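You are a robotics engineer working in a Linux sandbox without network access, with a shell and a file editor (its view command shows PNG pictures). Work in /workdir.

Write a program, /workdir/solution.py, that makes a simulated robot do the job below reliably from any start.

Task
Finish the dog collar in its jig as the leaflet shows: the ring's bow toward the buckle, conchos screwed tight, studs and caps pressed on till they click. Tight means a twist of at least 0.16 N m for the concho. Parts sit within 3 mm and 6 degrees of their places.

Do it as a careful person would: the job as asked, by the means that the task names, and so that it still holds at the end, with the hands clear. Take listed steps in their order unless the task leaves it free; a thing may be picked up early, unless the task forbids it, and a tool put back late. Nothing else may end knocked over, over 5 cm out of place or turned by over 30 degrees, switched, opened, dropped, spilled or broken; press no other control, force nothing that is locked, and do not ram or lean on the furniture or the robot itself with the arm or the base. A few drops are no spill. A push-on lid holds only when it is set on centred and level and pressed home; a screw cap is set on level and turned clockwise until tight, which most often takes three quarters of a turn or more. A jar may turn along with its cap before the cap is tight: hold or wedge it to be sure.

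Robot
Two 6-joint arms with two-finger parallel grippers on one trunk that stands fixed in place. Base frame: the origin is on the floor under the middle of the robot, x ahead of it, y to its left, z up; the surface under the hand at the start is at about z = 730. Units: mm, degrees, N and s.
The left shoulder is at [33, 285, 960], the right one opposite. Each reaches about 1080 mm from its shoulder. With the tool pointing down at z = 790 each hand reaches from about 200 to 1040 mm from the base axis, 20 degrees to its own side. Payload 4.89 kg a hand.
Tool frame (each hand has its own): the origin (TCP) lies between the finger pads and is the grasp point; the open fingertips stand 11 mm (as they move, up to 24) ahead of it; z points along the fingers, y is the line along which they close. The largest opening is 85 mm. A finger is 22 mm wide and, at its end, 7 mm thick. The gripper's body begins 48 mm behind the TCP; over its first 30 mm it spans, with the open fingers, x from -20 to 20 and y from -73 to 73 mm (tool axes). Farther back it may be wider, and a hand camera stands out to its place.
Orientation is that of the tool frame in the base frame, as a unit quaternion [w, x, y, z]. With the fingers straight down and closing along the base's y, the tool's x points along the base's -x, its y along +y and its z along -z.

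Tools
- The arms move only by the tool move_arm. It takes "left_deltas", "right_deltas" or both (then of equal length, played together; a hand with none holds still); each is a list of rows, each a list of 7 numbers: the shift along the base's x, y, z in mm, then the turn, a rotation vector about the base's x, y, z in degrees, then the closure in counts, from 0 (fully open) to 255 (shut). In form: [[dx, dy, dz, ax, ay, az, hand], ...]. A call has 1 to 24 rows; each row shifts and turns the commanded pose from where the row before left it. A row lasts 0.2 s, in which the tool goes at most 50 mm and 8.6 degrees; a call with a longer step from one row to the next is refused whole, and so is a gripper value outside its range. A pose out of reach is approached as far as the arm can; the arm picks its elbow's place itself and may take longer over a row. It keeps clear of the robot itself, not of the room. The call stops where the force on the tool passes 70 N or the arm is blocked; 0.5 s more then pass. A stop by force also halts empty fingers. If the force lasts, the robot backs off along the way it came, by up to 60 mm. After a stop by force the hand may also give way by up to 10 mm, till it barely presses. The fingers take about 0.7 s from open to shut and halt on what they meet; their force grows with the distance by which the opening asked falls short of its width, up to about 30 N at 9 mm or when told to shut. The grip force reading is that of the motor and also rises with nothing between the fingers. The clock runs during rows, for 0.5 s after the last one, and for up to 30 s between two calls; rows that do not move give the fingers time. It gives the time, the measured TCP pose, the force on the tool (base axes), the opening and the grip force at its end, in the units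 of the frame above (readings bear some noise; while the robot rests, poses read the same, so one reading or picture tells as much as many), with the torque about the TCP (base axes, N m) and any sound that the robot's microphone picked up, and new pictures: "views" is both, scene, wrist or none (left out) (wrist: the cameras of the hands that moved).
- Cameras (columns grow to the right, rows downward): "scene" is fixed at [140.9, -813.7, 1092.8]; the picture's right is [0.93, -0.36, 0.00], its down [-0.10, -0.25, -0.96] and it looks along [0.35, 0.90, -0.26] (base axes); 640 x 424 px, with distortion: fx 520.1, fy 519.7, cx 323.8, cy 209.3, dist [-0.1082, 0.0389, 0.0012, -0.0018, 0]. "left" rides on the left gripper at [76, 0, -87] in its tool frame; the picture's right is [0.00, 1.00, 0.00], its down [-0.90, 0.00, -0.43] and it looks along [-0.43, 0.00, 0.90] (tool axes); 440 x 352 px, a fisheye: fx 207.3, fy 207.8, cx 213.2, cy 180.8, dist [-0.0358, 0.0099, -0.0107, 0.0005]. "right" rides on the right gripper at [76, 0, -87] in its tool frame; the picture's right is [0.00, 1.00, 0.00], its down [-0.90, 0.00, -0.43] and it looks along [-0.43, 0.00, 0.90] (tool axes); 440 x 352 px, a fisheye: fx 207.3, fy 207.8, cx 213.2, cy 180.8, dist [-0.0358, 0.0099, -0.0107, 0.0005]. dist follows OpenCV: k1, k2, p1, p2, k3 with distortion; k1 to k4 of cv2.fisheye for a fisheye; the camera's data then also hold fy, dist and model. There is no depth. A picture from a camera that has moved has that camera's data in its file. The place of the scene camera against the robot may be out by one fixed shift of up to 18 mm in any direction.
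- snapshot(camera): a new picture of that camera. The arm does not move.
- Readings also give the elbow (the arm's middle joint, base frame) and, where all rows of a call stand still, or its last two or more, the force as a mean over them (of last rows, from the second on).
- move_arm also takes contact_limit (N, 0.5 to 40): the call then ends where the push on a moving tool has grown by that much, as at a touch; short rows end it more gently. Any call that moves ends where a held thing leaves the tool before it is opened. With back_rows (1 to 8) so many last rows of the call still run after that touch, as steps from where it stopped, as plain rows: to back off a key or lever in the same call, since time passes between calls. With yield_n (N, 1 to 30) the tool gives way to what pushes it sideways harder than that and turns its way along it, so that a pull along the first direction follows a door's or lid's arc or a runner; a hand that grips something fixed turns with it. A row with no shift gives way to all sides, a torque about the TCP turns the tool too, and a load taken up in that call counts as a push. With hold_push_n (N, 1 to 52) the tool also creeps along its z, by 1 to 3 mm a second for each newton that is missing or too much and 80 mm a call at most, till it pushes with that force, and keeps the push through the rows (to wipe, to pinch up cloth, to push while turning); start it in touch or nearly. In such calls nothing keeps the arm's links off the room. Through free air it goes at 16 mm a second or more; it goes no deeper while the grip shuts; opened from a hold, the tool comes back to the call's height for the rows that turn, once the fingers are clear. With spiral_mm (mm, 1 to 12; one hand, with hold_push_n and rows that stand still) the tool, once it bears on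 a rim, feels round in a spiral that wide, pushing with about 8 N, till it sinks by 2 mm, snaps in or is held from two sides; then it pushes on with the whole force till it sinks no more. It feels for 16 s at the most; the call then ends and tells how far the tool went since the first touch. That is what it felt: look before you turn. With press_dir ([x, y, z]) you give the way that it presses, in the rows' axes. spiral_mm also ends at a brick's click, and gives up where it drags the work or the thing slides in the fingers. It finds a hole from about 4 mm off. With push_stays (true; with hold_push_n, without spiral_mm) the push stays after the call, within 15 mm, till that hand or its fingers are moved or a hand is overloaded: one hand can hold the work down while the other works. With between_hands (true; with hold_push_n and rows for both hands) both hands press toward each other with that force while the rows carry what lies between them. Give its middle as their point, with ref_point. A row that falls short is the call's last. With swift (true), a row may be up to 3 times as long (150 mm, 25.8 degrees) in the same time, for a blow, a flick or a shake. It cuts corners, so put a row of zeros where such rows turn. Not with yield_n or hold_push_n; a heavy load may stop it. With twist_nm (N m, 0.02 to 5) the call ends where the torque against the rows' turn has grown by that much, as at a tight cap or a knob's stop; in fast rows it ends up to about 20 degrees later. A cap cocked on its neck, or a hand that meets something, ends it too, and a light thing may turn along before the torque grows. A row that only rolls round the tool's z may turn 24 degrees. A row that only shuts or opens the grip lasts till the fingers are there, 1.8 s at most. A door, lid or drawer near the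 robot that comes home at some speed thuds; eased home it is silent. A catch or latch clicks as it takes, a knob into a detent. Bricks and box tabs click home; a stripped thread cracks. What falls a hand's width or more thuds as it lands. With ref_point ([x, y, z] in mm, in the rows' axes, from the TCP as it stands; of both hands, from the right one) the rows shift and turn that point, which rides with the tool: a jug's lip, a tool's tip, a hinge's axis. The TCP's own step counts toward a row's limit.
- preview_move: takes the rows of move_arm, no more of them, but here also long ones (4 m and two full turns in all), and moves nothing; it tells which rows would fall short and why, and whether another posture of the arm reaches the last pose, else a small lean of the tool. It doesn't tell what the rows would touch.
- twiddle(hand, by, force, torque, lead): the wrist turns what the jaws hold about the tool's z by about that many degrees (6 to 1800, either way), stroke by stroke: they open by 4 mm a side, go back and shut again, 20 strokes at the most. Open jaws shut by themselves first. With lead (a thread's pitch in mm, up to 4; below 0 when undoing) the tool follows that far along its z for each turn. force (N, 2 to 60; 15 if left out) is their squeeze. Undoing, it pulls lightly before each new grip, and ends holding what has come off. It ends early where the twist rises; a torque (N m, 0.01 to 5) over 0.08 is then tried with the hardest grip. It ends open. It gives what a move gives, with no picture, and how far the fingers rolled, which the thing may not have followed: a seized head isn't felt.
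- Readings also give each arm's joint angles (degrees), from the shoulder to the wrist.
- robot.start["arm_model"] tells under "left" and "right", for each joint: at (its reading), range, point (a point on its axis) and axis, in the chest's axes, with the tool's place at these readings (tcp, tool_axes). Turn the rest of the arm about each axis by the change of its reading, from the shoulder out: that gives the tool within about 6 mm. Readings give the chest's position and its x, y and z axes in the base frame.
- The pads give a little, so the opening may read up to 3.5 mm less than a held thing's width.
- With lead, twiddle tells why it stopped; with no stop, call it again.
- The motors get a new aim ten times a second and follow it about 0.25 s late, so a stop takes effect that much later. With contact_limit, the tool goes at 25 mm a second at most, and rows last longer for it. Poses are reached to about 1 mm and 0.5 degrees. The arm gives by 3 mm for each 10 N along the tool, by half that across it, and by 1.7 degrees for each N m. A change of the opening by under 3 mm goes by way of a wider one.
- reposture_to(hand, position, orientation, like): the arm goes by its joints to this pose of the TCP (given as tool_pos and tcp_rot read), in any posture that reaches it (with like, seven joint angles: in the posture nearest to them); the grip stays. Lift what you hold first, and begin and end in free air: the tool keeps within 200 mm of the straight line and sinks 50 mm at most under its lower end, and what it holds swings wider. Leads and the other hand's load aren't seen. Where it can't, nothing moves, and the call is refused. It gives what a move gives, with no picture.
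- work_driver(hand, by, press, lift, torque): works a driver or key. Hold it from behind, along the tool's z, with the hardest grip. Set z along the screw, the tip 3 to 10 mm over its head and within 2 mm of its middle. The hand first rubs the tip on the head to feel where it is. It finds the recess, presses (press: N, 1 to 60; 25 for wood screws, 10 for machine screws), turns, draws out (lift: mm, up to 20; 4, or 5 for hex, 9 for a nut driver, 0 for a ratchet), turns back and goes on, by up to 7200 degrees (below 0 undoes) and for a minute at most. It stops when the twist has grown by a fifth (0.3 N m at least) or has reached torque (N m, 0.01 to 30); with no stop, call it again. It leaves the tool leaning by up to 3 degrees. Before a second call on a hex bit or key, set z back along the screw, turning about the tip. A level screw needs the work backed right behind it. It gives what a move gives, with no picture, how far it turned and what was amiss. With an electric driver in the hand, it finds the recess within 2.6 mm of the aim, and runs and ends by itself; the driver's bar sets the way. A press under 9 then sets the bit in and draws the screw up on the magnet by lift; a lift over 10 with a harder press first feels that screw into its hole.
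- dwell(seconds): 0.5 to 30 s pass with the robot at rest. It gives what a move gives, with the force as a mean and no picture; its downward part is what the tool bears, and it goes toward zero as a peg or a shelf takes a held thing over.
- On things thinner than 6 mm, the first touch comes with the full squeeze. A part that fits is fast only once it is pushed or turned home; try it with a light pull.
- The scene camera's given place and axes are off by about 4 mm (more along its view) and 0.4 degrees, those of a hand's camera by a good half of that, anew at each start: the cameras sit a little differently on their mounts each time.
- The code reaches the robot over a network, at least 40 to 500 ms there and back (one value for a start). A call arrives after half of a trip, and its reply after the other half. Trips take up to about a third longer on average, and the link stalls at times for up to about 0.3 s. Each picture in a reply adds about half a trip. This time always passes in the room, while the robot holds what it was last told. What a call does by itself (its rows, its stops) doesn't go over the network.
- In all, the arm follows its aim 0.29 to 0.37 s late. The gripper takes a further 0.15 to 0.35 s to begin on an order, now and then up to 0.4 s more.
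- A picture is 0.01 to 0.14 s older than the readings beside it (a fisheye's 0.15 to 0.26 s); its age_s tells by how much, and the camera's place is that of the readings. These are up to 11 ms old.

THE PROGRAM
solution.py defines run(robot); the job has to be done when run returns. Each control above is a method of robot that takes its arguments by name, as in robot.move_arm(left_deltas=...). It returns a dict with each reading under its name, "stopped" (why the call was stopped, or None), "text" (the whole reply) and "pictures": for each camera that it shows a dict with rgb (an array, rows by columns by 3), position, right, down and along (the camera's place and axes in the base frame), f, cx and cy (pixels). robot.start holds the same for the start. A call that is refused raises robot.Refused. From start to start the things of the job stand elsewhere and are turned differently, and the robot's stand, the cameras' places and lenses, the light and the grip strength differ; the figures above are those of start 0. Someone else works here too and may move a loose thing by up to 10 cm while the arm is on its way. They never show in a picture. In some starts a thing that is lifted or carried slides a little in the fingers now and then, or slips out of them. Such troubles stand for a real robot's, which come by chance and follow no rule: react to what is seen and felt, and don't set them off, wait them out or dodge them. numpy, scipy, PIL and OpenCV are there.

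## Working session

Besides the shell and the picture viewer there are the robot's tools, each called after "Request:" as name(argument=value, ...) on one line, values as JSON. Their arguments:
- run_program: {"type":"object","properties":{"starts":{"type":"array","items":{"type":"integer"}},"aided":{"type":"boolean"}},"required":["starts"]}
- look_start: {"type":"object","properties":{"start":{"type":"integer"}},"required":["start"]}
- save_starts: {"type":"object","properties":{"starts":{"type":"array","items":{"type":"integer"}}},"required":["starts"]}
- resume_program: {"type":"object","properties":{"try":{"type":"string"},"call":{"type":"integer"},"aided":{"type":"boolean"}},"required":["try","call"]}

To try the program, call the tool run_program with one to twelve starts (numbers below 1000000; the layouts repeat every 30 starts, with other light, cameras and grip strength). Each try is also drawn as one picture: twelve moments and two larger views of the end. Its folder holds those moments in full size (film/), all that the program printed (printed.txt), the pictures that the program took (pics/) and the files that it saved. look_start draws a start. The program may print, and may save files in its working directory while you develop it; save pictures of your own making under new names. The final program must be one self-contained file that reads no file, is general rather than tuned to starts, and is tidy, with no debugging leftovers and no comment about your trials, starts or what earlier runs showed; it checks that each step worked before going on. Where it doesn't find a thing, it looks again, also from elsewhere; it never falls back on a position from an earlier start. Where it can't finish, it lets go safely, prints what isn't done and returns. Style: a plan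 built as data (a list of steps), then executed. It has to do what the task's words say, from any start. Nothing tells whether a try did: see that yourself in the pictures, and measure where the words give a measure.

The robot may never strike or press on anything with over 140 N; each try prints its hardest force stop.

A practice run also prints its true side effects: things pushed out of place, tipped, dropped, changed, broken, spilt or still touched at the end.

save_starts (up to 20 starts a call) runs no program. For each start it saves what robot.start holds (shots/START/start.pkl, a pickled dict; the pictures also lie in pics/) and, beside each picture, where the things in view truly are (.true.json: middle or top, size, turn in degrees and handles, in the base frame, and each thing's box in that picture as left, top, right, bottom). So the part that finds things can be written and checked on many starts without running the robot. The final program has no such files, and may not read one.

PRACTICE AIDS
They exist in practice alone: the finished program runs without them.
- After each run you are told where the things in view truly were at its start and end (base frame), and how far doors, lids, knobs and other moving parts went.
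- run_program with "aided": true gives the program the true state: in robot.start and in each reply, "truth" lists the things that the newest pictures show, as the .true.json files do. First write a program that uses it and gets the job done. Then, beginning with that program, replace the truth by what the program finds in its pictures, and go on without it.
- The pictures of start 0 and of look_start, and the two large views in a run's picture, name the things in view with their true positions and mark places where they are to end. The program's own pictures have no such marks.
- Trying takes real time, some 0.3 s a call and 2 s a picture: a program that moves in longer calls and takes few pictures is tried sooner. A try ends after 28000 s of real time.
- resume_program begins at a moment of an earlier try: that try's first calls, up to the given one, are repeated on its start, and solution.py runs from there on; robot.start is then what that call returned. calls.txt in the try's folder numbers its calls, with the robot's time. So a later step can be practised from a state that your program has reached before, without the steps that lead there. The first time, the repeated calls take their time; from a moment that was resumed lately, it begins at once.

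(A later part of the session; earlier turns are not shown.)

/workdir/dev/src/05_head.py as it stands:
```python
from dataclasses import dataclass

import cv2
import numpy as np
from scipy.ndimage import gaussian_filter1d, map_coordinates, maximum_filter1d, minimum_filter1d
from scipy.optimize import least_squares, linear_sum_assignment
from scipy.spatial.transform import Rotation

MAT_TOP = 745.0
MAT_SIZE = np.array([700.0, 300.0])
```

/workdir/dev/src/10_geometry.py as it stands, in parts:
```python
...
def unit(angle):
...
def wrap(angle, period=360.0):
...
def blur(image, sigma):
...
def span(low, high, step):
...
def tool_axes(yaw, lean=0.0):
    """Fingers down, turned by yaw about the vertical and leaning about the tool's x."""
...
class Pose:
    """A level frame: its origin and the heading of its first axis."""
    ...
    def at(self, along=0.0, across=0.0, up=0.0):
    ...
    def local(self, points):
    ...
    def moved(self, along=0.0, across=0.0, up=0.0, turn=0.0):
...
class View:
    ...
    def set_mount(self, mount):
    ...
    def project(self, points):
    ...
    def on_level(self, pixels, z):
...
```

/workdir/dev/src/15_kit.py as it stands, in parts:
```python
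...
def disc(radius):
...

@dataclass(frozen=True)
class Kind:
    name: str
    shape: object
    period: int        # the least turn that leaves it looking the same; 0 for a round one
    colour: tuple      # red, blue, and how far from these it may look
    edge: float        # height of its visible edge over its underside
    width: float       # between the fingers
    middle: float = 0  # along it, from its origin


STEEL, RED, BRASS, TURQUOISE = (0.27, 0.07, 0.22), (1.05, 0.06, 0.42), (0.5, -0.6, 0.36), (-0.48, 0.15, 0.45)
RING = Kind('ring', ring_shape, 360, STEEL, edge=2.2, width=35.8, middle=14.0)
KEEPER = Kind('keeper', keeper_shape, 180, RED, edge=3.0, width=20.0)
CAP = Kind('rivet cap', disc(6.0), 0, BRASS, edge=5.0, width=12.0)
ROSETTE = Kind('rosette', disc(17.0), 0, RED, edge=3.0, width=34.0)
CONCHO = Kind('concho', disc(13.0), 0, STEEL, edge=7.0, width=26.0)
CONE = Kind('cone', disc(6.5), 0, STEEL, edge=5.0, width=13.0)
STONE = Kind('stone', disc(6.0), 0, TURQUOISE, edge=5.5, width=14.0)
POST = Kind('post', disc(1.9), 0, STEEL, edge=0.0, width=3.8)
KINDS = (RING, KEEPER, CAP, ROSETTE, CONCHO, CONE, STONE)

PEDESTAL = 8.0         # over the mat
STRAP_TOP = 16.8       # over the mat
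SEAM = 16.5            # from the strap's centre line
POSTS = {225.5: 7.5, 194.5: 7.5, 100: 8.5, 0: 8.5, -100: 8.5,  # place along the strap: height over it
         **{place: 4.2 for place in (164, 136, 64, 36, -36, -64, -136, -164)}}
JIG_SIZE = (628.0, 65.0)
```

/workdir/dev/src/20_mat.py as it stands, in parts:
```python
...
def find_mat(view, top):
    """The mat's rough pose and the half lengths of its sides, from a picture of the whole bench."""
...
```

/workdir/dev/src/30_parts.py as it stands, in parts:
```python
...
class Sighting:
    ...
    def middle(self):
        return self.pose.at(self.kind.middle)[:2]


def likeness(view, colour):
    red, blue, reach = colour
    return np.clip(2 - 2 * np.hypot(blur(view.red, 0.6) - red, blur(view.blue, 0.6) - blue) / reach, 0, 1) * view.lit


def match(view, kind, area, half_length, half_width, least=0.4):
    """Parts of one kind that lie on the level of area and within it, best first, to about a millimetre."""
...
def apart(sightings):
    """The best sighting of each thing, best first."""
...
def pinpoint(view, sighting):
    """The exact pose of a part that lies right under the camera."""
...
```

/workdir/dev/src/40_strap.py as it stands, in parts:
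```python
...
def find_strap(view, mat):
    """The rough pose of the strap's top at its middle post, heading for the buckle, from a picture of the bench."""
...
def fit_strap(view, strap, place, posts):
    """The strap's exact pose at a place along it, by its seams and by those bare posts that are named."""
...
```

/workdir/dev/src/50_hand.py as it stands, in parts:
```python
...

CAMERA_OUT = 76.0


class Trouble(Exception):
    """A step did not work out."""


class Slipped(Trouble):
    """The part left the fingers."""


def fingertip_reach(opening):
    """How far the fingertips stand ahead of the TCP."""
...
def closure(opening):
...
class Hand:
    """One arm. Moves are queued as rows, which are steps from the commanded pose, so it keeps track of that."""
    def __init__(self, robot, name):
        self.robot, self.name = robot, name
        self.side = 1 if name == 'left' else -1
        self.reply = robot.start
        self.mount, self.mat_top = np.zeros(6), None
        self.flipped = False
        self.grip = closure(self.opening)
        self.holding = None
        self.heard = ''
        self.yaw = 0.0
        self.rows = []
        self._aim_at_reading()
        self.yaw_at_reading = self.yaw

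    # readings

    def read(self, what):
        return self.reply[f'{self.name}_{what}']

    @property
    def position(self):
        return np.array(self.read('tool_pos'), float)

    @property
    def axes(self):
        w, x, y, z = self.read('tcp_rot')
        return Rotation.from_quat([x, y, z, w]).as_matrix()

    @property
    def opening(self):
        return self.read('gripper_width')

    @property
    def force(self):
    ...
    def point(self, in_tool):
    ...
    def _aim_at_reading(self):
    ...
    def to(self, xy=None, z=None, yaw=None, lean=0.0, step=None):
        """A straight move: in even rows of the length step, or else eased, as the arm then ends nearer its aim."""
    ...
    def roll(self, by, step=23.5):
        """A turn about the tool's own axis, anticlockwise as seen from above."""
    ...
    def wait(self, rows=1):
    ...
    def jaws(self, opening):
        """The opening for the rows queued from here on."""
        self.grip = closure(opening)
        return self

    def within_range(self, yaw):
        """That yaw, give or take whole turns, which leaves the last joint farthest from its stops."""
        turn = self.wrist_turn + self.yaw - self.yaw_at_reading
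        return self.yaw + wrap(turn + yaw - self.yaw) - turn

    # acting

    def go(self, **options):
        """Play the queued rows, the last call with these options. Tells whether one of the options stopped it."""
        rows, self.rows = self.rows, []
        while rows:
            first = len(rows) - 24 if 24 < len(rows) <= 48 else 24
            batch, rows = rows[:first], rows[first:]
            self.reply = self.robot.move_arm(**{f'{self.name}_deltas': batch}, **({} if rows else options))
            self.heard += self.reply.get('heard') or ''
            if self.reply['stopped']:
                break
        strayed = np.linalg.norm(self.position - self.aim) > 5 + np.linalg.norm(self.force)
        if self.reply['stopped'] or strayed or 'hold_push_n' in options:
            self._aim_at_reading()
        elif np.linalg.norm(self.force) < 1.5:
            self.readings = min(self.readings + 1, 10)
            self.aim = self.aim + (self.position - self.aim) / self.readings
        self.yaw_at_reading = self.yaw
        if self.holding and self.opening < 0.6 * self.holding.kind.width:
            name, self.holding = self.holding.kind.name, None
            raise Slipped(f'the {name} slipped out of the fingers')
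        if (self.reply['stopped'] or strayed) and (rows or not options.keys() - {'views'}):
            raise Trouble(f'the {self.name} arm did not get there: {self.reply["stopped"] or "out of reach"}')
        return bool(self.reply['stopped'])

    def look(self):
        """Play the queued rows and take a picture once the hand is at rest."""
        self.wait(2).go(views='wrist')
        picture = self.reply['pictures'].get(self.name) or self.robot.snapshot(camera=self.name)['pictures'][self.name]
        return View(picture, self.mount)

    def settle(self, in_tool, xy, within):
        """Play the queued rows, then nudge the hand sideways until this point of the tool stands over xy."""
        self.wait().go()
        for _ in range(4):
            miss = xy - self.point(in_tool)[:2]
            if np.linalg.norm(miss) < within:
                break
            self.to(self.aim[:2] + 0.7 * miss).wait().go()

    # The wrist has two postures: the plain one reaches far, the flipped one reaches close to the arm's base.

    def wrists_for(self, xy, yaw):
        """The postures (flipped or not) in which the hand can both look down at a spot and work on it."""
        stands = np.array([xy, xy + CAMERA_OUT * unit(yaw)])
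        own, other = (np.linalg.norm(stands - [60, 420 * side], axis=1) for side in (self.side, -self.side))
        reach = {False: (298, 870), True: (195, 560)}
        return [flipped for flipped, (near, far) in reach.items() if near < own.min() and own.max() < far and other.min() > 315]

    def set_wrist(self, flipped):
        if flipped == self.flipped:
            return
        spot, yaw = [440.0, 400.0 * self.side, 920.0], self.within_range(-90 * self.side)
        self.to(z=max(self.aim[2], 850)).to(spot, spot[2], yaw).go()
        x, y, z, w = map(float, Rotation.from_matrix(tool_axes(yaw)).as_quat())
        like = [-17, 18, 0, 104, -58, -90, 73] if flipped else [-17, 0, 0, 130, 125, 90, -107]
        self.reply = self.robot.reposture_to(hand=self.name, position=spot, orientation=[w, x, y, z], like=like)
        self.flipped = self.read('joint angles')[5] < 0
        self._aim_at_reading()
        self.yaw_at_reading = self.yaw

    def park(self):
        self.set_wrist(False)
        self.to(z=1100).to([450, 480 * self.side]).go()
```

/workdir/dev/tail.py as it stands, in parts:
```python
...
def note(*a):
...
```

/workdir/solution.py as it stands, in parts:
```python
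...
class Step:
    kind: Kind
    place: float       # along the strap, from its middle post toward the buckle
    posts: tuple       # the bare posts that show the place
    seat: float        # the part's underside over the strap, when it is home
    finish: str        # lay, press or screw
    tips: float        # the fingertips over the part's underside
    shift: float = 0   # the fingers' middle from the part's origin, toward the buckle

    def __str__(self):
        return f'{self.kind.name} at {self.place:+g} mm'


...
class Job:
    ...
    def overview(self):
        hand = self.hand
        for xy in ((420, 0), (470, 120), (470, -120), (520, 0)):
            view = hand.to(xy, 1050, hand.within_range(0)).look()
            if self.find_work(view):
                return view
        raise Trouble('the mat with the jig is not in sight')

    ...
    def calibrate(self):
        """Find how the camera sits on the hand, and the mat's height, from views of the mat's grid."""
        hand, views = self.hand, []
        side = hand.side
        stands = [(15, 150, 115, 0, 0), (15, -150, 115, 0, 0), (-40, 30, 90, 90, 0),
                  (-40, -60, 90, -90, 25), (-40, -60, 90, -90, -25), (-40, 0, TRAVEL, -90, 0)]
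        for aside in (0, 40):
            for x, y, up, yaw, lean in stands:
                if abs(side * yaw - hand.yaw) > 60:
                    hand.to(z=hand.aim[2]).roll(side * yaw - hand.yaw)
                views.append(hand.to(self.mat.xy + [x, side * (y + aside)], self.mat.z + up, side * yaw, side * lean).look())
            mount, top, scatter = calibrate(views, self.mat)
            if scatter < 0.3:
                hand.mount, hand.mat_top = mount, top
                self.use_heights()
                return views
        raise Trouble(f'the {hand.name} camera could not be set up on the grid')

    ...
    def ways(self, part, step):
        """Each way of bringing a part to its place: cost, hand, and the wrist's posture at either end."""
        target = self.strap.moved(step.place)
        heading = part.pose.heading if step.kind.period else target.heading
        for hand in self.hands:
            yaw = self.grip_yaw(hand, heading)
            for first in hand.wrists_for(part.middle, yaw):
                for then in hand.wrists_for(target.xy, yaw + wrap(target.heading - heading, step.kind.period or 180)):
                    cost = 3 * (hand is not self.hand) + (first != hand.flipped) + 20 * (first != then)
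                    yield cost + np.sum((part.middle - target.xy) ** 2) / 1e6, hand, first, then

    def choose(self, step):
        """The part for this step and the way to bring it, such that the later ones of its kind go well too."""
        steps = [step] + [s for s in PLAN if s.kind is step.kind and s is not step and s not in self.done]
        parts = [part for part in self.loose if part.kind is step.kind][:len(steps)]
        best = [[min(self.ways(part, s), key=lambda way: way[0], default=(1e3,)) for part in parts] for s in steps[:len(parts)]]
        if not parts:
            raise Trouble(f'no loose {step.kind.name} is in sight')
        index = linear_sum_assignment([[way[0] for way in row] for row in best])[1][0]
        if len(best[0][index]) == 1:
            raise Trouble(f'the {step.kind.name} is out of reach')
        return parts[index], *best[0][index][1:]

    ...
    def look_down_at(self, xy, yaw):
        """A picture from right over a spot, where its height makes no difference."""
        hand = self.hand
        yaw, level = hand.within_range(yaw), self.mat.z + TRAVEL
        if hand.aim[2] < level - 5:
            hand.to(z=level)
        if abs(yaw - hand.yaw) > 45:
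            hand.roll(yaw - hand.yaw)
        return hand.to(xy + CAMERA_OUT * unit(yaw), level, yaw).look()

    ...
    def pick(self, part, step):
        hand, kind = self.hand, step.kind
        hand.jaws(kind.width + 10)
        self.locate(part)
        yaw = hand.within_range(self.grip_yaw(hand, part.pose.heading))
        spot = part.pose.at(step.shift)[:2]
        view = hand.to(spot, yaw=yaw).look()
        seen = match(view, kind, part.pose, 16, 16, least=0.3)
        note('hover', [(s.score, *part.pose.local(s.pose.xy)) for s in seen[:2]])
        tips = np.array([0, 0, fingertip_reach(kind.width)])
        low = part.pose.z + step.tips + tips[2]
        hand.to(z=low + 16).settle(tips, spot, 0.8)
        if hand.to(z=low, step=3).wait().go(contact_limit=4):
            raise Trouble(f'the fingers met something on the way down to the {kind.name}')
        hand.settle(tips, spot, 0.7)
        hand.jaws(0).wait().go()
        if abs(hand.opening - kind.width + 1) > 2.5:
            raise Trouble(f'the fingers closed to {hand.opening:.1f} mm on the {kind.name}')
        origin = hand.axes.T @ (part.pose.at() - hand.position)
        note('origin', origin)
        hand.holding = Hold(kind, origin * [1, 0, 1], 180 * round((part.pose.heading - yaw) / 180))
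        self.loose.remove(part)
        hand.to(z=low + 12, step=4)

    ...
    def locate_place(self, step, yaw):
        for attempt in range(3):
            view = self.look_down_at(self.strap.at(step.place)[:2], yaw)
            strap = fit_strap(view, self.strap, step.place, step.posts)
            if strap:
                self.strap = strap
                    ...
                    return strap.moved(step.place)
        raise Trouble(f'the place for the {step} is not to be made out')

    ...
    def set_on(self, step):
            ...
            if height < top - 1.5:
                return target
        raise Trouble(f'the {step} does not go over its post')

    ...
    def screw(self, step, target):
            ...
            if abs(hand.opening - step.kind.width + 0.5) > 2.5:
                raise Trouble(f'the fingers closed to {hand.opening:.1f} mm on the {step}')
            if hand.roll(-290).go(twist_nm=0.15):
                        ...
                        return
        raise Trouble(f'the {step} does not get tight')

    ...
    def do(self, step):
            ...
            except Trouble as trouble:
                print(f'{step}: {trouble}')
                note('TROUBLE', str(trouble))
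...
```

```bash
cd /workdir/dev; cp -r src src_v1; python3 - <<'E'
import re
p='src/15_kit.py'; s=open(p).read()
a=s.index('@dataclass(frozen=True)'); b=s.index('PEDESTAL = ')
s=s[:a]+'''@dataclass(frozen=True)
class Kind:
    name: str
    shape: object
    period: int        # the least turn that leaves it looking the same; 0 for a round one
    colour: tuple      # red, blue, and how far from each it may look
    edge: float        # its visible edge over its underside
    height: float
    width: float       # between the fingers
    middle: float = 0  # along it, from its origin


STEEL, RED = (0.29, 0.06, 0.24, 0.2), (0.97, 0.08, 0.5, 0.22)
BRASS, TURQUOISE = (0.5, -0.6, 0.36, 0.36), (-0.48, 0.15, 0.45, 0.45)
RING = Kind('ring', ring_shape, 360, STEEL, edge=2.2, height=4.4, width=35.8, middle=14.0)
KEEPER = Kind('keeper', keeper_shape, 180, RED, edge=3.0, height=8.0, width=20.0)
CAP = Kind('rivet cap', disc(6.0), 0, BRASS, edge=5.0, height=7.8, width=12.0)
ROSETTE = Kind('rosette', disc(17.0), 0, RED, edge=3.0, height=3.0, width=34.0)
CONCHO = Kind('concho', disc(13.0), 0, STEEL, edge=7.0, height=10.7, width=26.0)
CONE = Kind('cone', disc(6.5), 0, STEEL, edge=5.0, height=12.9, width=13.0)
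STONE = Kind('stone', disc(6.0), 0, TURQUOISE, edge=5.5, height=11.0, width=14.0)
POST = Kind('post', disc(1.9), 0, STEEL, edge=0.0, height=0.0, width=3.8)
KINDS = (RING, KEEPER, CAP, ROSETTE, CONCHO, CONE, STONE)

'''+s[b:]
open(p,'w').write(s)
p='src/30_parts.py'; s=open(p).read()
s=s.replace('''    red, blue, reach = colour
    return np.clip(2 - 2 * np.hypot(blur(view.red, 0.6) - red, blur(view.blue, 0.6) - blue) / reach, 0, 1) * view.lit
''','''    red, blue, red_reach, blue_reach = colour
    off = np.hypot((blur(view.red, 0.6) - red) / red_reach, (blur(view.blue, 0.6) - blue) / blue_reach)
    return np.clip(2 - 2 * off, 0, 1) * view.lit
''')
s=s.replace('''        return self.pose.at(self.kind.middle)[:2]
''','''        return self.pose.at(self.kind.middle)[:2]

    def discs(self, radius):
        """Rows of x, y and radius that cover it."""
        return [[*self.pose.at(self.kind.middle + along)[:2], radius] for along in ((-15, 0, 15) if self.kind.period else (0,))]
''')
open(p,'w').write(s)

p='src/50_hand.py'; s=open(p).read()
s=s.replace('''CAMERA_OUT = 76.0
''','''CAMERA_OUT = 76.0
TRAVEL = 70.0          # the TCP over the mat, between places and for close looks

# The wrist has two postures: the plain one reaches far, the flipped one reaches close to the arm's base.
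# Each of these is for the left arm, by posture: plain, then flipped.
REACH = ((298, 870), (195, 590))
JOINTS = ([10, -5, 0, 112, 107, 90, -80], [-25, 10, 0, 115, -56, -90, 65])
FLIP_STANDS = (((440, 200, 1020), (380, 440, 920)), ((400, 120, 1040), (320, 400, 900)), ((440, 400, 920), (440, 400, 920)))
''')
s=s.replace('''class Slipped(Trouble):
    """The part left the fingers."""


''','')
s=s.replace("self.mount, self.mat_top = np.zeros(6), None","self.mount, self.calibrated = np.zeros(6), False")
s=s.replace('''    @property
    def wrist_turn(self):''','''    @property
    def twist(self):
        """The torque against a clockwise turn."""
        return self.read('torque')[2]

    @property
    def wrist_turn(self):''')
s=s.replace('''        """The opening for the rows queued from here on."""
        self.grip = closure(opening)
        return self
''','''        """The opening for the rows queued from here on."""
        self.grip = closure(opening)
        return self

    def let_go(self):
        self.holding = None
        return self.jaws(self.opening + 9).wait()

    def rise(self, z):
        return self.to(z=z) if self.aim[2] < z - 3 else self
''')
a=s.index('        strayed = '); b=s.index('    def look(self)')
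s=s[:a]+'''        stopped = self.reply['stopped']
        touched = bool(stopped) and 'changed by' in stopped
        strayed = not stopped and np.linalg.norm(self.position - self.aim) > 5 + np.linalg.norm(self.force)
        if touched:
            self.aim = np.array([*self.aim[:2], self.position[2] - self.force[2] / 2.7])
        elif stopped or strayed:
            self._aim_at_reading()
        elif np.linalg.norm(self.force) < 1.5:
            self.readings = min(self.readings + 1, 10)
            self.aim = self.aim + (self.position - self.aim) / self.readings
        self.yaw_at_reading = self.yaw
        if self.holding and self.opening < self.holding.kind.width - 6:
            name, self.holding = self.holding.kind.name, None
            raise Trouble(f'the {name} slipped out of the fingers')
        if strayed or stopped and (rows or not touched and 'torque grew' not in stopped):
            raise Trouble(f'the {self.name} arm did not get there: {stopped or "out of reach"}')
        return bool(stopped)

    def feel_down(self, in_tool, height, force, step=1.2):
        """Straight down until this point of the tool is at a height or meets a force; gives the height it got to."""
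        if self.rows:
            self.wait().go()
        self.to(z=self.aim[2] + height - self.point(in_tool)[2], step=step).wait().go(contact_limit=force)
        return self.point(in_tool)[2]

'''+s[b:]
a=s.index('    def settle(')
s=s[:a]+'''    def settle(self, in_tool, xy, within):
        """Play the queued rows, then nudge the hand sideways until this point of the tool stands over xy."""
        if self.rows:
            self.wait().go()
        for _ in range(2):
            miss = xy - self.point(in_tool)[:2]
            if np.linalg.norm(miss) < within:
                break
            self.to(self.aim[:2] + 0.7 * miss).wait().go()

    # postures

    def reaches(self, xy, flipped):
        own, other = (np.linalg.norm(xy - [60, 420 * side]) for side in (self.side, -self.side))
        return REACH[flipped][0] < own < REACH[flipped][1] and other > 315

    def yaw_across(self, heading):
        """The yaw at which the fingers close across a heading, with the camera toward the hand's own side."""
        return -90 * self.side + wrap(heading + 90 * self.side, 180)

    def look_yaws(self, xy, heading, flipped):
        """The yaws, best first, at which the camera can be brought right over a spot."""
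        yaws = self.yaw_across(heading) + np.array([0, 180, 90 * self.side])
        return [yaw for yaw in yaws if self.reaches(xy + CAMERA_OUT * unit(yaw), flipped)]

    def wrists_for(self, xy, heading):
        """The postures in which the hand can both look down at a spot and work on it."""
        return [flipped for flipped in (False, True) if self.reaches(xy, flipped) and self.look_yaws(xy, heading, flipped)]

    def set_wrist(self, flipped):
        for stands in FLIP_STANDS:
            if flipped == self.flipped:
                return
            start, end = (np.multiply(stands[posture], [1.0, self.side, 1.0]) for posture in (self.flipped, flipped))
            yaw = self.within_range(-90 * self.side)
            self.to(start, start[2], yaw).go()
            x, y, z, w = map(float, Rotation.from_matrix(tool_axes(yaw)).as_quat())
            try:
                self.reply = self.robot.reposture_to(hand=self.name, position=end.tolist(), orientation=[w, x, y, z], like=JOINTS[flipped])
            except self.robot.Refused:
                note('REFUSED', stands)
                continue
            self.flipped = self.read('joint angles')[5] < 0
            self._aim_at_reading()
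            self.yaw_at_reading = self.yaw
        if flipped != self.flipped:
            raise Trouble(f'the {self.name} wrist could not be turned over')

    def park(self):
        self.set_wrist(False)
        self.to([450, 480 * self.side], 1100).go()
'''
open(p,'w').write(s)
E
cat > src/60_job.py <<'E'

# ---------------------------------------------------------------- the plan


@dataclass(frozen=True)
class Step:
    kind: Kind
    place: float       # along the strap, from its middle post toward the buckle
    posts: tuple       # the posts that show the place
    seat: float        # the part's underside over the strap, when it is home
    finish: str        # the method of Job that completes the step and checks it
    tips: float        # the fingertips over the part's underside
    shift: float = 0   # the fingers' middle from the part's origin, toward the buckle

    def __str__(self):
        return f'{self.kind.name} at {self.place:+g} mm'


RIVETS = (225.5, 194.5)
PLAN = [
    Step(RING, 210, RIVETS, 0.0, 'check_laid', tips=-0.5, shift=10),
    Step(KEEPER, 210, RIVETS, 0.0, 'check_laid', tips=3.5),
    Step(CAP, 225.5, (225.5,), 2.6, 'press_home', tips=2.4, shift=3.5),
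    Step(CAP, 194.5, (194.5,), 2.6, 'press_home', tips=1.6, shift=-3.5),
    *[Step(ROSETTE, place, (place,), 0.0, 'check_laid', tips=-2.0) for place in (100, 0, -100)],
    *[Step(CONCHO, place, (place,), 3.0, 'screw_tight', tips=1.0) for place in (100, 0, -100)],
    *[Step(CONE, place, (place,), 0.0, 'press_home', tips=1.7) for place in (164, 36, -36, -164)],
    *[Step(STONE, place, (place,), 0.0, 'press_home', tips=1.7) for place in (136, 64, -64, -136)],
]

# ---------------------------------------------------------------- doing it

ATTEMPTS = 7
CARRY = 35.0                    # a carried part's underside over the mat
SEATED, TIGHT, FIRM = 0.15, 0.19, 0.32   # N m; the task asks for 0.16
SURVEY_STANDS = ([(15, 150), (15, -150)], [(70, 170), (70, 0), (70, -170)])


@dataclass
class Hold:
    kind: Kind
    origin: np.ndarray  # its origin in the tool's frame
    turn: float         # its heading less the hand's yaw


def fingertips(opening):
    return np.array([0, 0, fingertip_reach(opening)])


def clearance(pose, half_length, half_width, discs):
    """How far the nearest of the discs is from a rectangle round pose."""
    along, across = pose.local(discs[:, :2])
    gaps = np.hypot(np.maximum(np.abs(along) - half_length, 0), np.maximum(np.abs(across) - half_width, 0))
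    return (gaps - discs[:, 2]).min()


class Job:
    def __init__(self, robot):
        self.hands = [Hand(robot, 'left'), Hand(robot, 'right')]
        self.hand = self.hands[0]
        self.mat_top = MAT_TOP
        self.mat = self.strap = None
        self.loose, self.pedestals, self.doubted = [], [], []
        self.done = []

    # getting to know the bench

    def set_up(self):
        self.hands[1].to(z=1100).park()
        self.hand.to(z=1100)
        overview = self.overview()
        self.mat_top, views = self.calibrate()
        overview.set_mount(self.hand.mount)
        if not self.find_work(overview):
            self.overview()
        self.loose = self.parts_in(views[:2])
        self.pedestals = [replace(part) for part in self.loose if part.score > 0.68 and not self.on_jig(part.middle)]

    def overview(self):
        hand = self.hand
        for xy in ((420, 0), (470, 120), (470, -120), (520, 0)):
            view = hand.to(xy, 1050, hand.within_range(0)).look()
            if self.find_work(view):
                return view
        raise Trouble('the mat with the jig is not in sight')

    def find_work(self, view):
        mat = find_mat(view, self.mat_top)
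        strap = mat and find_strap(view, mat)
        if strap:
            self.mat, self.strap = mat, strap
        return bool(strap)

    def calibrate(self):
        """Find how the camera sits on the hand from views of the mat's grid; gives the mat's height and the views."""
        hand, side, views = self.hand, self.hand.side, []
        stands = [(15, 150, 115, 0, 0), (15, -150, 115, 0, 0), (-40, 30, 90, 90, 0),
                  (-40, -60, 90, -90, 25), (-40, -60, 90, -90, -25), (-40, 0, TRAVEL, -90, 0)]
        for aside in (0, 40):
            for x, y, up, yaw, lean in stands:
                if abs(side * yaw - hand.yaw) > 60:
                    hand.to().roll(side * yaw - hand.yaw)
                views.append(hand.to(self.mat.xy + [x, side * (y + aside)], self.mat.z + up, side * yaw, side * lean).look())
            mount, top, scatter = calibrate(views, self.mat)
            if scatter < 0.3:
                hand.mount, hand.calibrated = mount, True
                for view in views:
                    view.set_mount(mount)
                return top, views
        raise Trouble(f'the {hand.name} camera could not be set up on the grid')

    def on_jig(self, xy):
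        along, across = self.strap.local(xy)
        return abs(along) < JIG_SIZE[0] / 2 + 4 and abs(across) < JIG_SIZE[1] / 2

    def is_fitted(self, part):
        """Whether this is the buckle, or all or a piece of something that is in its place."""
        if part.kind.colour is STEEL and self.on_jig(part.middle) and self.strap.local(part.middle)[0] > 255:
            return True
        return any(np.linalg.norm(part.middle - self.strap.at(step.place + step.kind.middle)[:2]) < step.kind.width / 2 + 6
                   for step in self.done if step.kind.colour is part.kind.colour)

    def parts_in(self, views):
        """The loose parts in some views, best first."""
        found = []
        for view in views:
            area = self.mat.moved(np.clip(self.mat.local(view.position)[0], -170, 170), up=PEDESTAL)
            for kind in {step.kind: None for step in PLAN if step not in self.done}:
                for part in match(view, kind, area, 195, 160, least=0.45):
                    raised = view.on_level(view.project(part.pose.at(up=kind.edge)), self.strap.z + kind.edge)
                    if self.on_jig(raised):
                        part.pose = Pose(*raised[:2], self.strap.z, part.pose.heading)
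                    part.score -= 0.15 * sum(np.linalg.norm(part.middle - xy) < 10 for xy in self.doubted)
                    found.append(part)
        return apart([part for part in found if not self.is_fitted(part)])

    def survey(self, attempt):
        """Look the whole mat over again, from other stands each time."""
        hand = self.hand
        hand.set_wrist(False)
        if attempt > 1:
            self.overview()
        stands = SURVEY_STANDS[(attempt - 1) % 2]
        self.loose = self.parts_in([hand.to(self.mat.xy + [x, y * hand.side], self.mat.z + 115, hand.within_range(0)).look() for x, y in stands])

    def obstacles(self, part=None):
        """Discs that cover what the fingers must keep off: on the jig if the part lies there, or else on the mat."""
        discs = [disc for other in self.loose if other is not part for disc in other.discs(other.kind.width / 2)]
        if part and self.on_jig(part.middle):
            discs += [[*self.strap.at(place)[:2], 2] for place in POSTS]
            discs += [[*self.strap.at(step.place)[:2], step.kind.width / 2] for step in self.done if step.kind.height > 5]
        else:
            discs += [disc for old in self.pedestals if not (part and self.stands_on(part, old)) for disc in old.discs(min(old.kind.width / 2 - 1, 10))]
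            discs += [[*self.strap.at(along, across)[:2], 10] for along in span(-308, 308, 8) for across in (-23, 23)]
        return np.array(discs)

    @staticmethod
    def stands_on(part, pedestal):
        return part.kind is pedestal.kind and np.linalg.norm(part.middle - pedestal.middle) < 4

    # who does what

    def effort(self, hand, flipped):
        return 3 * (hand is not self.hand) + (flipped != hand.flipped)

    def ways(self, part, step):
        """Each way of bringing a part to its place: cost, hand, and the wrist's posture at either end."""
        target = self.strap.at(step.place)[:2]
        for hand in self.hands:
            for first in hand.wrists_for(part.middle, self.strap.heading):
                for then in hand.wrists_for(target, self.strap.heading):
                    cost = self.effort(hand, first) + 20 * (first != then) + np.sum((part.middle - target) ** 2) / 1e6
                    yield cost, hand, first, then

    def choose(self, step):
        """The part for this step and the way to bring it, such that the later ones of its kind go well too."""
        steps = [step] + [s for s in PLAN if s.kind is step.kind and s is not step and s not in self.done]
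        parts = [part for part in self.loose if part.kind is step.kind][:len(steps)]
        parts = [part for part in parts if self.on_jig(part.middle)][:1] or parts
        if not parts:
            raise Trouble(f'no loose {step.kind.name} is in sight')
        best = [[min(self.ways(part, s), key=lambda way: way[0], default=(1e3,)) for part in parts] for s in steps[:len(parts)]]
        index = linear_sum_assignment([[way[0] for way in row] for row in best])[1][0]
        if len(best[0][index]) == 1:
            raise Trouble(f'the {step.kind.name} is out of reach')
        return parts[index], *best[0][index][1:]

    def take_over(self, hand, flipped):
        self.hand.rise(self.mat.z + TRAVEL)
        if hand is not self.hand:
            self.hand.park()
            self.hand = hand
            hand.to(self.mat.xy + [15, 250 * hand.side], 1000)
        if not hand.calibrated:
            self.calibrate()
        hand.set_wrist(flipped)

    def get_ready_for(self, place):
        """Take the handiest hand and posture for a place on the strap."""
        xy = self.strap.at(place)[:2]
        ways = [(hand, flipped) for hand in self.hands for flipped in hand.wrists_for(xy, self.strap.heading)]
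        if not ways:
            raise Trouble('the strap is out of reach')
        self.take_over(*min(ways, key=lambda way: self.effort(*way)))

    def turn_to(self, yaw):
        """Rise to the travelling height and make a large turn there; gives the yaw to end at."""
        hand = self.hand.rise(self.mat.z + TRAVEL - 12)
        yaw = hand.within_range(yaw)
        if abs(yaw - hand.yaw) > 45:
            hand.to().roll(yaw - hand.yaw)
        return yaw

    def look_down_at(self, xy):
        """A picture from right over a spot, where its height makes no difference."""
        hand = self.hand
        yaws = hand.look_yaws(xy, self.strap.heading, hand.flipped)
        if not yaws:
            raise Trouble(f'the {hand.name} camera cannot get over the spot')
        yaw = self.turn_to(yaws[0])
        return hand.to(xy + CAMERA_OUT * unit(yaw), self.mat.z + TRAVEL, yaw).look()

    # picking

    def locate(self, part):
        """Find the exact pose of a loose part from right over it."""
        for tries_left in (2, 1, 0):
            view = self.look_down_at(part.middle)
            near = match(view, part.kind, part.pose, 30, 30, least=0.45)
            if not near:
                break
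            part.pose = near[0].pose
            pose = pinpoint(view, part) or (not tries_left and near[0].score > 0.7 and part.pose)
            if pose and np.linalg.norm(part.middle - view.position[:2]) < 6:
                part.pose = pose
                return
        self.doubted.append(part.middle)
        raise Trouble(f'the {part.kind.name} is not where it was seen')

    def plan_grip(self, part, step):
        """The part's pose with the heading that the grip gives it, and the spot for the fingers' middle."""
        kind, discs = part.kind, self.obstacles(part)
        first = part.pose.heading if kind.period else self.strap.heading
        grips = [(replace(part.pose, heading=first + turn), shift)
                 for turn in range(0, 360, kind.period or 15) for shift in (step.shift, np.copysign(6.5, step.shift))]

        def worth(grip):
            pose, shift = grip
            room = clearance(pose.moved(shift), 11, kind.width / 2 + 13, discs)
            return min(room, 4) - abs(wrap(pose.heading - self.strap.heading)) / 360 - 0.3 * (shift != step.shift)

        pose, shift = max(grips, key=worth)
        return pose, pose.at(shift)[:2]

    def pick(self, part, step):
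        hand, kind = self.hand, step.kind
        self.locate(part)
        pose, spot = self.plan_grip(part, step)
        yaw = self.turn_to(hand.yaw_across(pose.heading))
        pedestal = next((old for old in self.pedestals if self.stands_on(part, old)), None)
        if pedestal:
            pose.z = self.mat.z + PEDESTAL
        else:
            hand.jaws(0).to(spot, self.mat.z + 60, yaw)
            pose.z = hand.feel_down(fingertips(0), self.mat.z - 1, 3, step=1.8) - kind.height
            note('felt', pose.z - self.mat.z)
            hand.to(z=self.mat.z + 60)
        tips = fingertips(kind.width)
        hand.jaws(kind.width + 10).to(spot, self.mat.z + 58, yaw).to(z=pose.z + kind.height + 4 + tips[2])
        if hand.feel_down(tips, pose.z + step.tips, 4, step=3) > pose.z + max(step.tips, 0) + 2:
            raise Trouble(f'the fingers met something on the way down to the {kind.name}')
        hand.settle(tips, spot, 1.3)
        hand.jaws(max(kind.width - 12, 0)).wait().go()
        if abs(hand.opening - kind.width + 1) > 2.5:
            self.pedestals = [old for old in self.pedestals if old is not pedestal]
            raise Trouble(f'the fingers closed to {hand.opening:.1f} mm on the {kind.name}')
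        origin = hand.axes.T @ (pose.at() - hand.position)
        note('origin', origin)
        hand.holding = Hold(kind, origin * [1, 0, 1], 180 * round((pose.heading - yaw) / 180))
        self.loose = [other for other in self.loose if other is not part]
        hand.to(z=hand.aim[2] + 8, step=4).to(z=self.mat.z + CARRY + origin[2])

    def carry(self, xy, z, yaw):
        """Queue the way of the held part to a point, above all that is on the mat until it is nearly there."""
        hand = self.hand
        end = np.array([*xy, z]) - tool_axes(yaw) @ hand.holding.origin
        if np.linalg.norm(end[:2] - hand.aim[:2]) > 12:
            level = self.mat.z + CARRY + hand.holding.origin[2]
            hand.rise(level)
            if abs(yaw - hand.yaw) > 45:
                hand.to().roll(yaw - hand.yaw)
            hand.to(end, level, yaw)
        elif hand.aim[2] < end[2]:
            hand.to(z=end[2])
        hand.to(end, end[2], yaw)

    def put_down(self):
        """Lay the held part on the freest spot of the mat nearby."""
        hand, discs = self.hand, self.obstacles()
        spots = [self.mat.moved(along, across) for along in span(-310, 310, 10) for across in span(-110, 110, 10)]
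        spots = [spot for spot in spots if hand.reaches(spot.xy, hand.flipped) and not self.on_jig(spot.xy) and spot.x < self.strap.x]
        half_width = hand.holding.kind.width / 2 + 13
        spot = max(spots, key=lambda s: min(clearance(s, 26, half_width, discs), 8) - np.linalg.norm(s.xy - hand.aim[:2]) / 200)
        self.carry(spot.xy, self.mat.z + 16, hand.within_range(hand.yaw_across(self.mat.heading)))
        hand.feel_down(hand.holding.origin, self.mat.z - 1, 4, step=2)

    # placing

    def locate_place(self, step):
        """The exact pose of a step's place, and the view of it."""
        for aside in (0, 0, 5, -5):
            view = self.look_down_at(self.strap.at(step.place + aside)[:2])
            strap = fit_strap(view, self.strap, step.place, step.posts)
            if strap:
                self.strap = strap
                if np.linalg.norm(strap.at(step.place)[:2] - view.position[:2]) < 7:
                    return strap.moved(step.place), view
        raise Trouble(f'the place for the {step} is not to be made out')

    def set_on(self, step, target):
        """Bring the held part down over its post. Where it lands on top, try the next likeliest spot."""
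        hand, origin = self.hand, self.hand.holding.origin
        yaw = hand.within_range(target.heading - hand.holding.turn)
        top = target.z + POSTS[step.posts[0]]
        end = target.z + step.seat + (max(-step.tips, 0) + 0.5 if step.finish == 'check_laid' else -1.5)
        along, across = np.meshgrid(span(-5, 5, 0.25), span(-3, 3, 0.25))
        chance = np.exp(-np.hypot(along / 0.9, across / 0.7))
        for _ in range(8):
            best = blur(chance, 2).argmax()
            xy = target.at(along.flat[best], across.flat[best])[:2]
            self.carry(xy, top + 2, yaw)
            hand.settle(origin, xy, 0.7)
            height = hand.feel_down(origin, end, 5)
            note('lowered', height - target.z, target.local(hand.point(origin)))
            if height < top - 1.4:
                break
            tried = target.local(hand.point(origin))
            chance *= 1 - 0.85 * np.exp(-(np.hypot(along - tried[0], across - tried[1]) / 1.0) ** 4)
        else:
            raise Trouble(f'the {step} does not go over its post')
        if 'snap' not in hand.heard and (step.finish == 'press_home' or height > end + 4):
            note('pushed', height - target.z)
            hand.feel_down(origin, end - 4 * (step.finish != 'check_laid'), 11)
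        self.strap = replace(self.strap, **dict(zip('xy', self.strap.xy + hand.point(origin)[:2] - target.xy)))

    def bring(self, step):
        part, hand, first, then = self.choose(step)
        self.take_over(hand, first)
        target = None if first != then or self.on_jig(part.middle) else self.locate_place(step)[0]
        self.pick(part, step)
        hand.set_wrist(then)
        self.set_on(step, target or self.locate_place(step)[0])
        hand.let_go()

    def is_placed(self, step):
        """Whether an earlier attempt has left the part on its post."""
        self.get_ready_for(step.place)
        target = self.strap.moved(step.place, up=step.seat)
        near = match(self.look_down_at(target.xy), step.kind, target, 8, 8, least=0.5)
        return bool(near) and step.finish != 'check_laid' and np.all(np.abs(target.local(near[0].pose.xy)) < [4.5, 3])

    # finishing

    def check_laid(self, step):
        """See from above that the part lies true to its posts."""
        target, view = self.locate_place(step)
        near = match(view, step.kind, target, 8, 8)
        if not near:
            raise Trouble(f'the {step} is not to be seen at its place')
        pose = pinpoint(view, near[0]) or near[0].pose
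        off, turn = np.linalg.norm(pose.xy - target.xy), wrap(pose.heading - target.heading, step.kind.period or 1)
        note('check', near[0].score, target.local(pose.xy), turn)
        if off > 2.2 or abs(turn) > 6.5:
            raise Trouble(f'the {step} lies {off:.1f} mm and {abs(turn):.0f} degrees off')

    def press_home(self, step):
        """Unless it has clicked already, press on its top with the shut fingers until it does."""
        hand, tips = self.hand, fingertips(0)
        target = self.strap.moved(step.place, up=step.seat + step.kind.height)
        for force in (16, 26):
            if 'snap' in hand.heard:
                return
            yaw = hand.within_range(hand.yaw_across(target.heading))
            hand.rise(target.z + 8 + tips[2]).to(target.xy, yaw=yaw).jaws(0).wait().to(z=target.z + 5 + tips[2])
            height = hand.feel_down(tips, target.z - 12, force)
            note('thumb', height - target.z)
        if 'snap' not in hand.heard:
            raise Trouble(f'the {step} does not click')

    def grip_concho(self, step):
        """A fresh grip, with the wrist wound back."""
        hand, tips = self.hand, fingertips(step.kind.width)
        target = self.strap.moved(step.place, up=step.seat + 1.8)
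        hand.jaws(step.kind.width + 9).wait()
        if np.linalg.norm(hand.aim[:2] - target.xy) > 8:
            hand.to(target.xy).wait().go()
            hand.feel_down(tips, target.z, 4, step=3)
        hand.to(target.xy, target.z + tips[2]).roll(165 - hand.wrist_turn).settle(tips, target.xy, 1.0)
        hand.jaws(0).wait().go()
        if abs(hand.opening - step.kind.width + 0.5) > 2.5:
            raise Trouble(f'the fingers closed to {hand.opening:.1f} mm on the {step}')

    def screw_tight(self, step):
        """Run the concho down in quick strokes, prove the twist in a slow one, and firm it up."""
        hand = self.hand
        for _ in range(7):
            self.grip_concho(step)
            if not hand.roll(-325).go(twist_nm=SEATED):
                continue
            if hand.wrist_turn < -80:
                self.grip_concho(step)
            if hand.roll(-45, step=3).go(twist_nm=max(TIGHT - hand.twist, 0.05)):
                hand.roll(-36, step=3).go(twist_nm=max(FIRM - hand.twist, 0.05))
                hand.let_go()
                return
        raise Trouble(f'the {step} does not get tight')

    def true_ring(self):
        """The ring stays free to shift in its keeper: measure it against the caps, and set it straight if need be."""
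        step = PLAN[0]
        for tries_left in (2, 1, 0):
            self.get_ready_for(step.place)
            hand, place = self.hand, self.strap.moved(step.place)
            view = self.look_down_at(place.at(6)[:2])
            seen = [match(view, CAP, self.strap.moved(rivet, up=2.6), 9, 9) for rivet in RIVETS] + [match(view, RING, place, 9, 9)]
            if not all(seen):
                continue
            front, back, ring = (pinpoint(view, near[0]) or near[0].pose for near in seen)
            place = Pose(*(front.xy + back.xy) / 2, place.z, place.heading)
            off = np.linalg.norm(ring.at(RING.middle) - place.at(RING.middle))
            turn = abs(wrap(ring.heading - place.heading))
            note('ring', place.local(ring.xy), off, turn)
            if off < (1.8 if tries_left else 2.7) and turn < (3.5 if tries_left else 5.5):
                return
            if tries_left:
                tips, spot = fingertips(RING.width), ring.at(step.shift)[:2]
                hand.jaws(RING.width + 12).to(spot).to(z=place.z + 14 + tips[2])
                hand.feel_down(tips, place.z + 1, 4, step=2)
                hand.jaws(RING.width - 6).wait().go()
                hand.to(place.at(step.shift)).settle(tips, place.at(step.shift)[:2], 0.6)
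                hand.let_go()
        raise Trouble('the ring does not lie straight')

    # carrying out the plan

    def clear_hand(self):
        """Put down what is held, let go and lift off."""
        hand = self.hand
        hand.drop_rows()
        if hand.holding:
            self.put_down()
        hand.let_go().rise(self.mat.z + TRAVEL).go()

    def do(self, step):
        note('STEP', str(step))
        for hand in self.hands:
            hand.heard = ''
        for attempt in range(ATTEMPTS):
            try:
                if attempt:
                    self.clear_hand()
                if not (attempt and self.is_placed(step)):
                    if attempt:
                        self.survey(attempt)
                    self.bring(step)
                getattr(self, step.finish)(step)
                self.done.append(step)
                return
            except Trouble as trouble:
                note('TROUBLE', str(trouble))
                print(f'{step}: {trouble}')
        raise Trouble(f'gave up on the {step}')


def run(robot):
    job = Job(robot)
    try:
        job.set_up()
        for step in PLAN:
            job.do(step)
        job.true_ring()
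        print('The collar is finished.')
    except (Trouble, robot.Refused) as trouble:
        print(f'Stopped: {trouble}. Not done:', ', '.join(str(step) for step in PLAN if step not in job.done) or 'the last check')
    if job.mat:
        with suppress(Trouble, robot.Refused):
            job.clear_hand()
            job.hand.to([420, 300 * job.hand.side], job.mat.z + 170).go()
E
python3 - <<'E'
p='/workdir/dev/src/05_head.py'; s=open(p).read()
s=s.replace('from dataclasses import dataclass','from contextlib import suppress\nfrom dataclasses import dataclass, replace'); open(p,'w').write(s)
p='/workdir/dev/src/50_hand.py'; s=open(p).read()
s=s.replace('''    def rise(self, z):''','''    def drop_rows(self):
        if self.rows:
            self.rows, self.yaw = [], self.yaw_at_reading
            self._aim_at_reading()

    def rise(self, z):''')
open(p,'w').write(s)
E
grep -n "stopped in row" ../runs/018_start70/log.txt | sed 's/.*stopped in row/stopped in row/' | cut -c1-200 | sed 's/row [0-9]*//' | sort | uniq -c | sort -rn | head
```

```text
     14 stopped in  (left hand)': "the force on the tool changed by as much as was asked; the commanded pose now lies on the row's line, as far along as the tool got"} 
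     11 stopped in  (right hand)': "the force on the tool changed by as much as was asked; the commanded pose now lies on the row's line, as far along as the tool got"} 
      3 stopped in  (left hand)': 'the torque grew by the amount asked; the commanded pose is now the measured one'} 
```

```bash
cd /workdir; ls dev dev/src; cat dev/build.sh; cat dev/tail.py; wc -l dev/src/*
```

```text
dev:
S0.pkl
base.py
build.sh
c1.py
c2.py
c3.py
c4.py
c5.py
c6.py
cal.pkl
cal0L.npy
collect.py
collect2.py
data.py
exp.py
exp2.py
fk.py
fk2.py
h1.py
h2.py
k1.py
k2.py
lg.py
seen.py
sheet.py
src
src_v1
t1.py
t2.py
t3.py
t4.py
t5.py
t6.py
t7.py
tail.py
v1.py
v2.py
v3.py
v4.py
v5.py
v6.py

dev/src:
05_head.py
10_geometry.py
15_kit.py
20_mat.py
30_parts.py
40_strap.py
50_hand.py
60_job.py
#!/bin/bash
cd /workdir/dev
if [ "$1" = final ]; then cat src/*.py | grep -v '^ *note(' > ../solution.py; else cat src/*.py tail.py $1 > ../solution.py; fi
python3 -m py_compile ../solution.py && wc -l ../solution.py; rm -rf ../__pycache__


# ======== development only
import sys, time, traceback
_log = open('log.txt', 'w')
_npic = [0]
def _fmt(x):
    if isinstance(x, Pose): return '<%.2f %.2f %.2f h%.1f>' % (x.x, x.y, x.z, x.heading)
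    if isinstance(x, Sighting): return '%s%s %.2f' % (x.kind.name, _fmt(x.pose), x.score)
    if isinstance(x, (float, np.floating)): return '%.2f' % x
    if isinstance(x, np.ndarray) and x.ndim == 0: return '%.2f' % x
    if isinstance(x, (list, tuple, np.ndarray)): return '[' + ' '.join(_fmt(v) for v in x) + ']'
    return str(x)
def note(*a):
    _log.write('  # ' + ' '.join(_fmt(x) for x in a) + '\n'); _log.flush()
class _Spy:
    def __init__(s, r): s._r = r; s.start = r.start; s.Refused = r.Refused; s.n = 0; s.shots = []
    def __getattr__(s, name):
        f = getattr(s._r, name)
        def call(**kw):
            r = f(**kw); s.n += 1
            who = [fr.name for fr in traceback.extract_stack()[:-1] if fr.name not in ('go', 'run', '_run', 'do', 'fit', '<module>', '<listcomp>')][-3:]
            h = 'left' if 'left_deltas' in kw or kw.get('hand', kw.get('camera')) == 'left' else 'right'
            rows = kw.get(h + '_deltas')
            opt = {k: v for k, v in kw.items() if not k.endswith('deltas') and k not in ('position', 'orientation', 'like')}
            ex = {k: v for k, v in r.items() if k not in ('time_s', 'text', 'stopped', 'pictures', 'truth', 'chest position', 'chest axes') and not k.startswith(('left_', 'right_')) and 'joints allow' not in k}
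            pic = ''
            for c, p in (r.get('pictures') or {}).items():
                pic = 'PIC%d' % len(s.shots); s.shots.append(('/'.join(who), c, p))
            if h + '_tool_pos' in r:
                w, x, y, z = r[h + '_tcp_rot']; e = Rotation.from_matrix(Rotation.from_quat([x, y, z, w]).as_matrix() @ DOWN.T).as_euler('zyx', degrees=True)
                _log.write('%d %.1f %s %s n%s %s p%s e%s j6 %.0f F%s T%s w%.1f %s %s %s\n' % (s.n, r['time_s'], h[0], '/'.join(who), len(rows) if rows else name, opt or '', r[h + '_tool_pos'], np.round(e, 1).tolist(), r[h + '_joint angles'][6],
                    r.get(h + '_mean force', r[h + '_ft_force']), r[h + '_torque'], r[h + '_gripper_width'], (r['stopped'] or '')[:100], ex or '', pic))
                _log.flush()
            return r
        return call
def _spy(name):
    f = globals()[name]
    def g(*a, **k):
        r = f(*a, **k); note(name, r); return r
    globals()[name] = g
for _n in ('calibrate', 'find_strap', 'fit_strap', 'pinpoint'): _spy(_n)
_pi = Job.parts_in
def _parts_in(self, views):
    r = _pi(self, views); note('parts', len(r), r); return r
Job.parts_in = _parts_in
_run = run
def run(robot):
    import pickle
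    spy = _Spy(robot)
    try: _run(spy)
    except Exception:
        _log.write(traceback.format_exc()); raise
    finally:
        _log.close(); pickle.dump(spy.shots, open('shots.pkl', 'wb'))
   11 dev/src/05_head.py
  107 dev/src/10_geometry.py
   50 dev/src/15_kit.py
   82 dev/src/20_mat.py
   84 dev/src/30_parts.py
   37 dev/src/40_strap.py
  235 dev/src/50_hand.py
  488 dev/src/60_job.py
 1094 total
```

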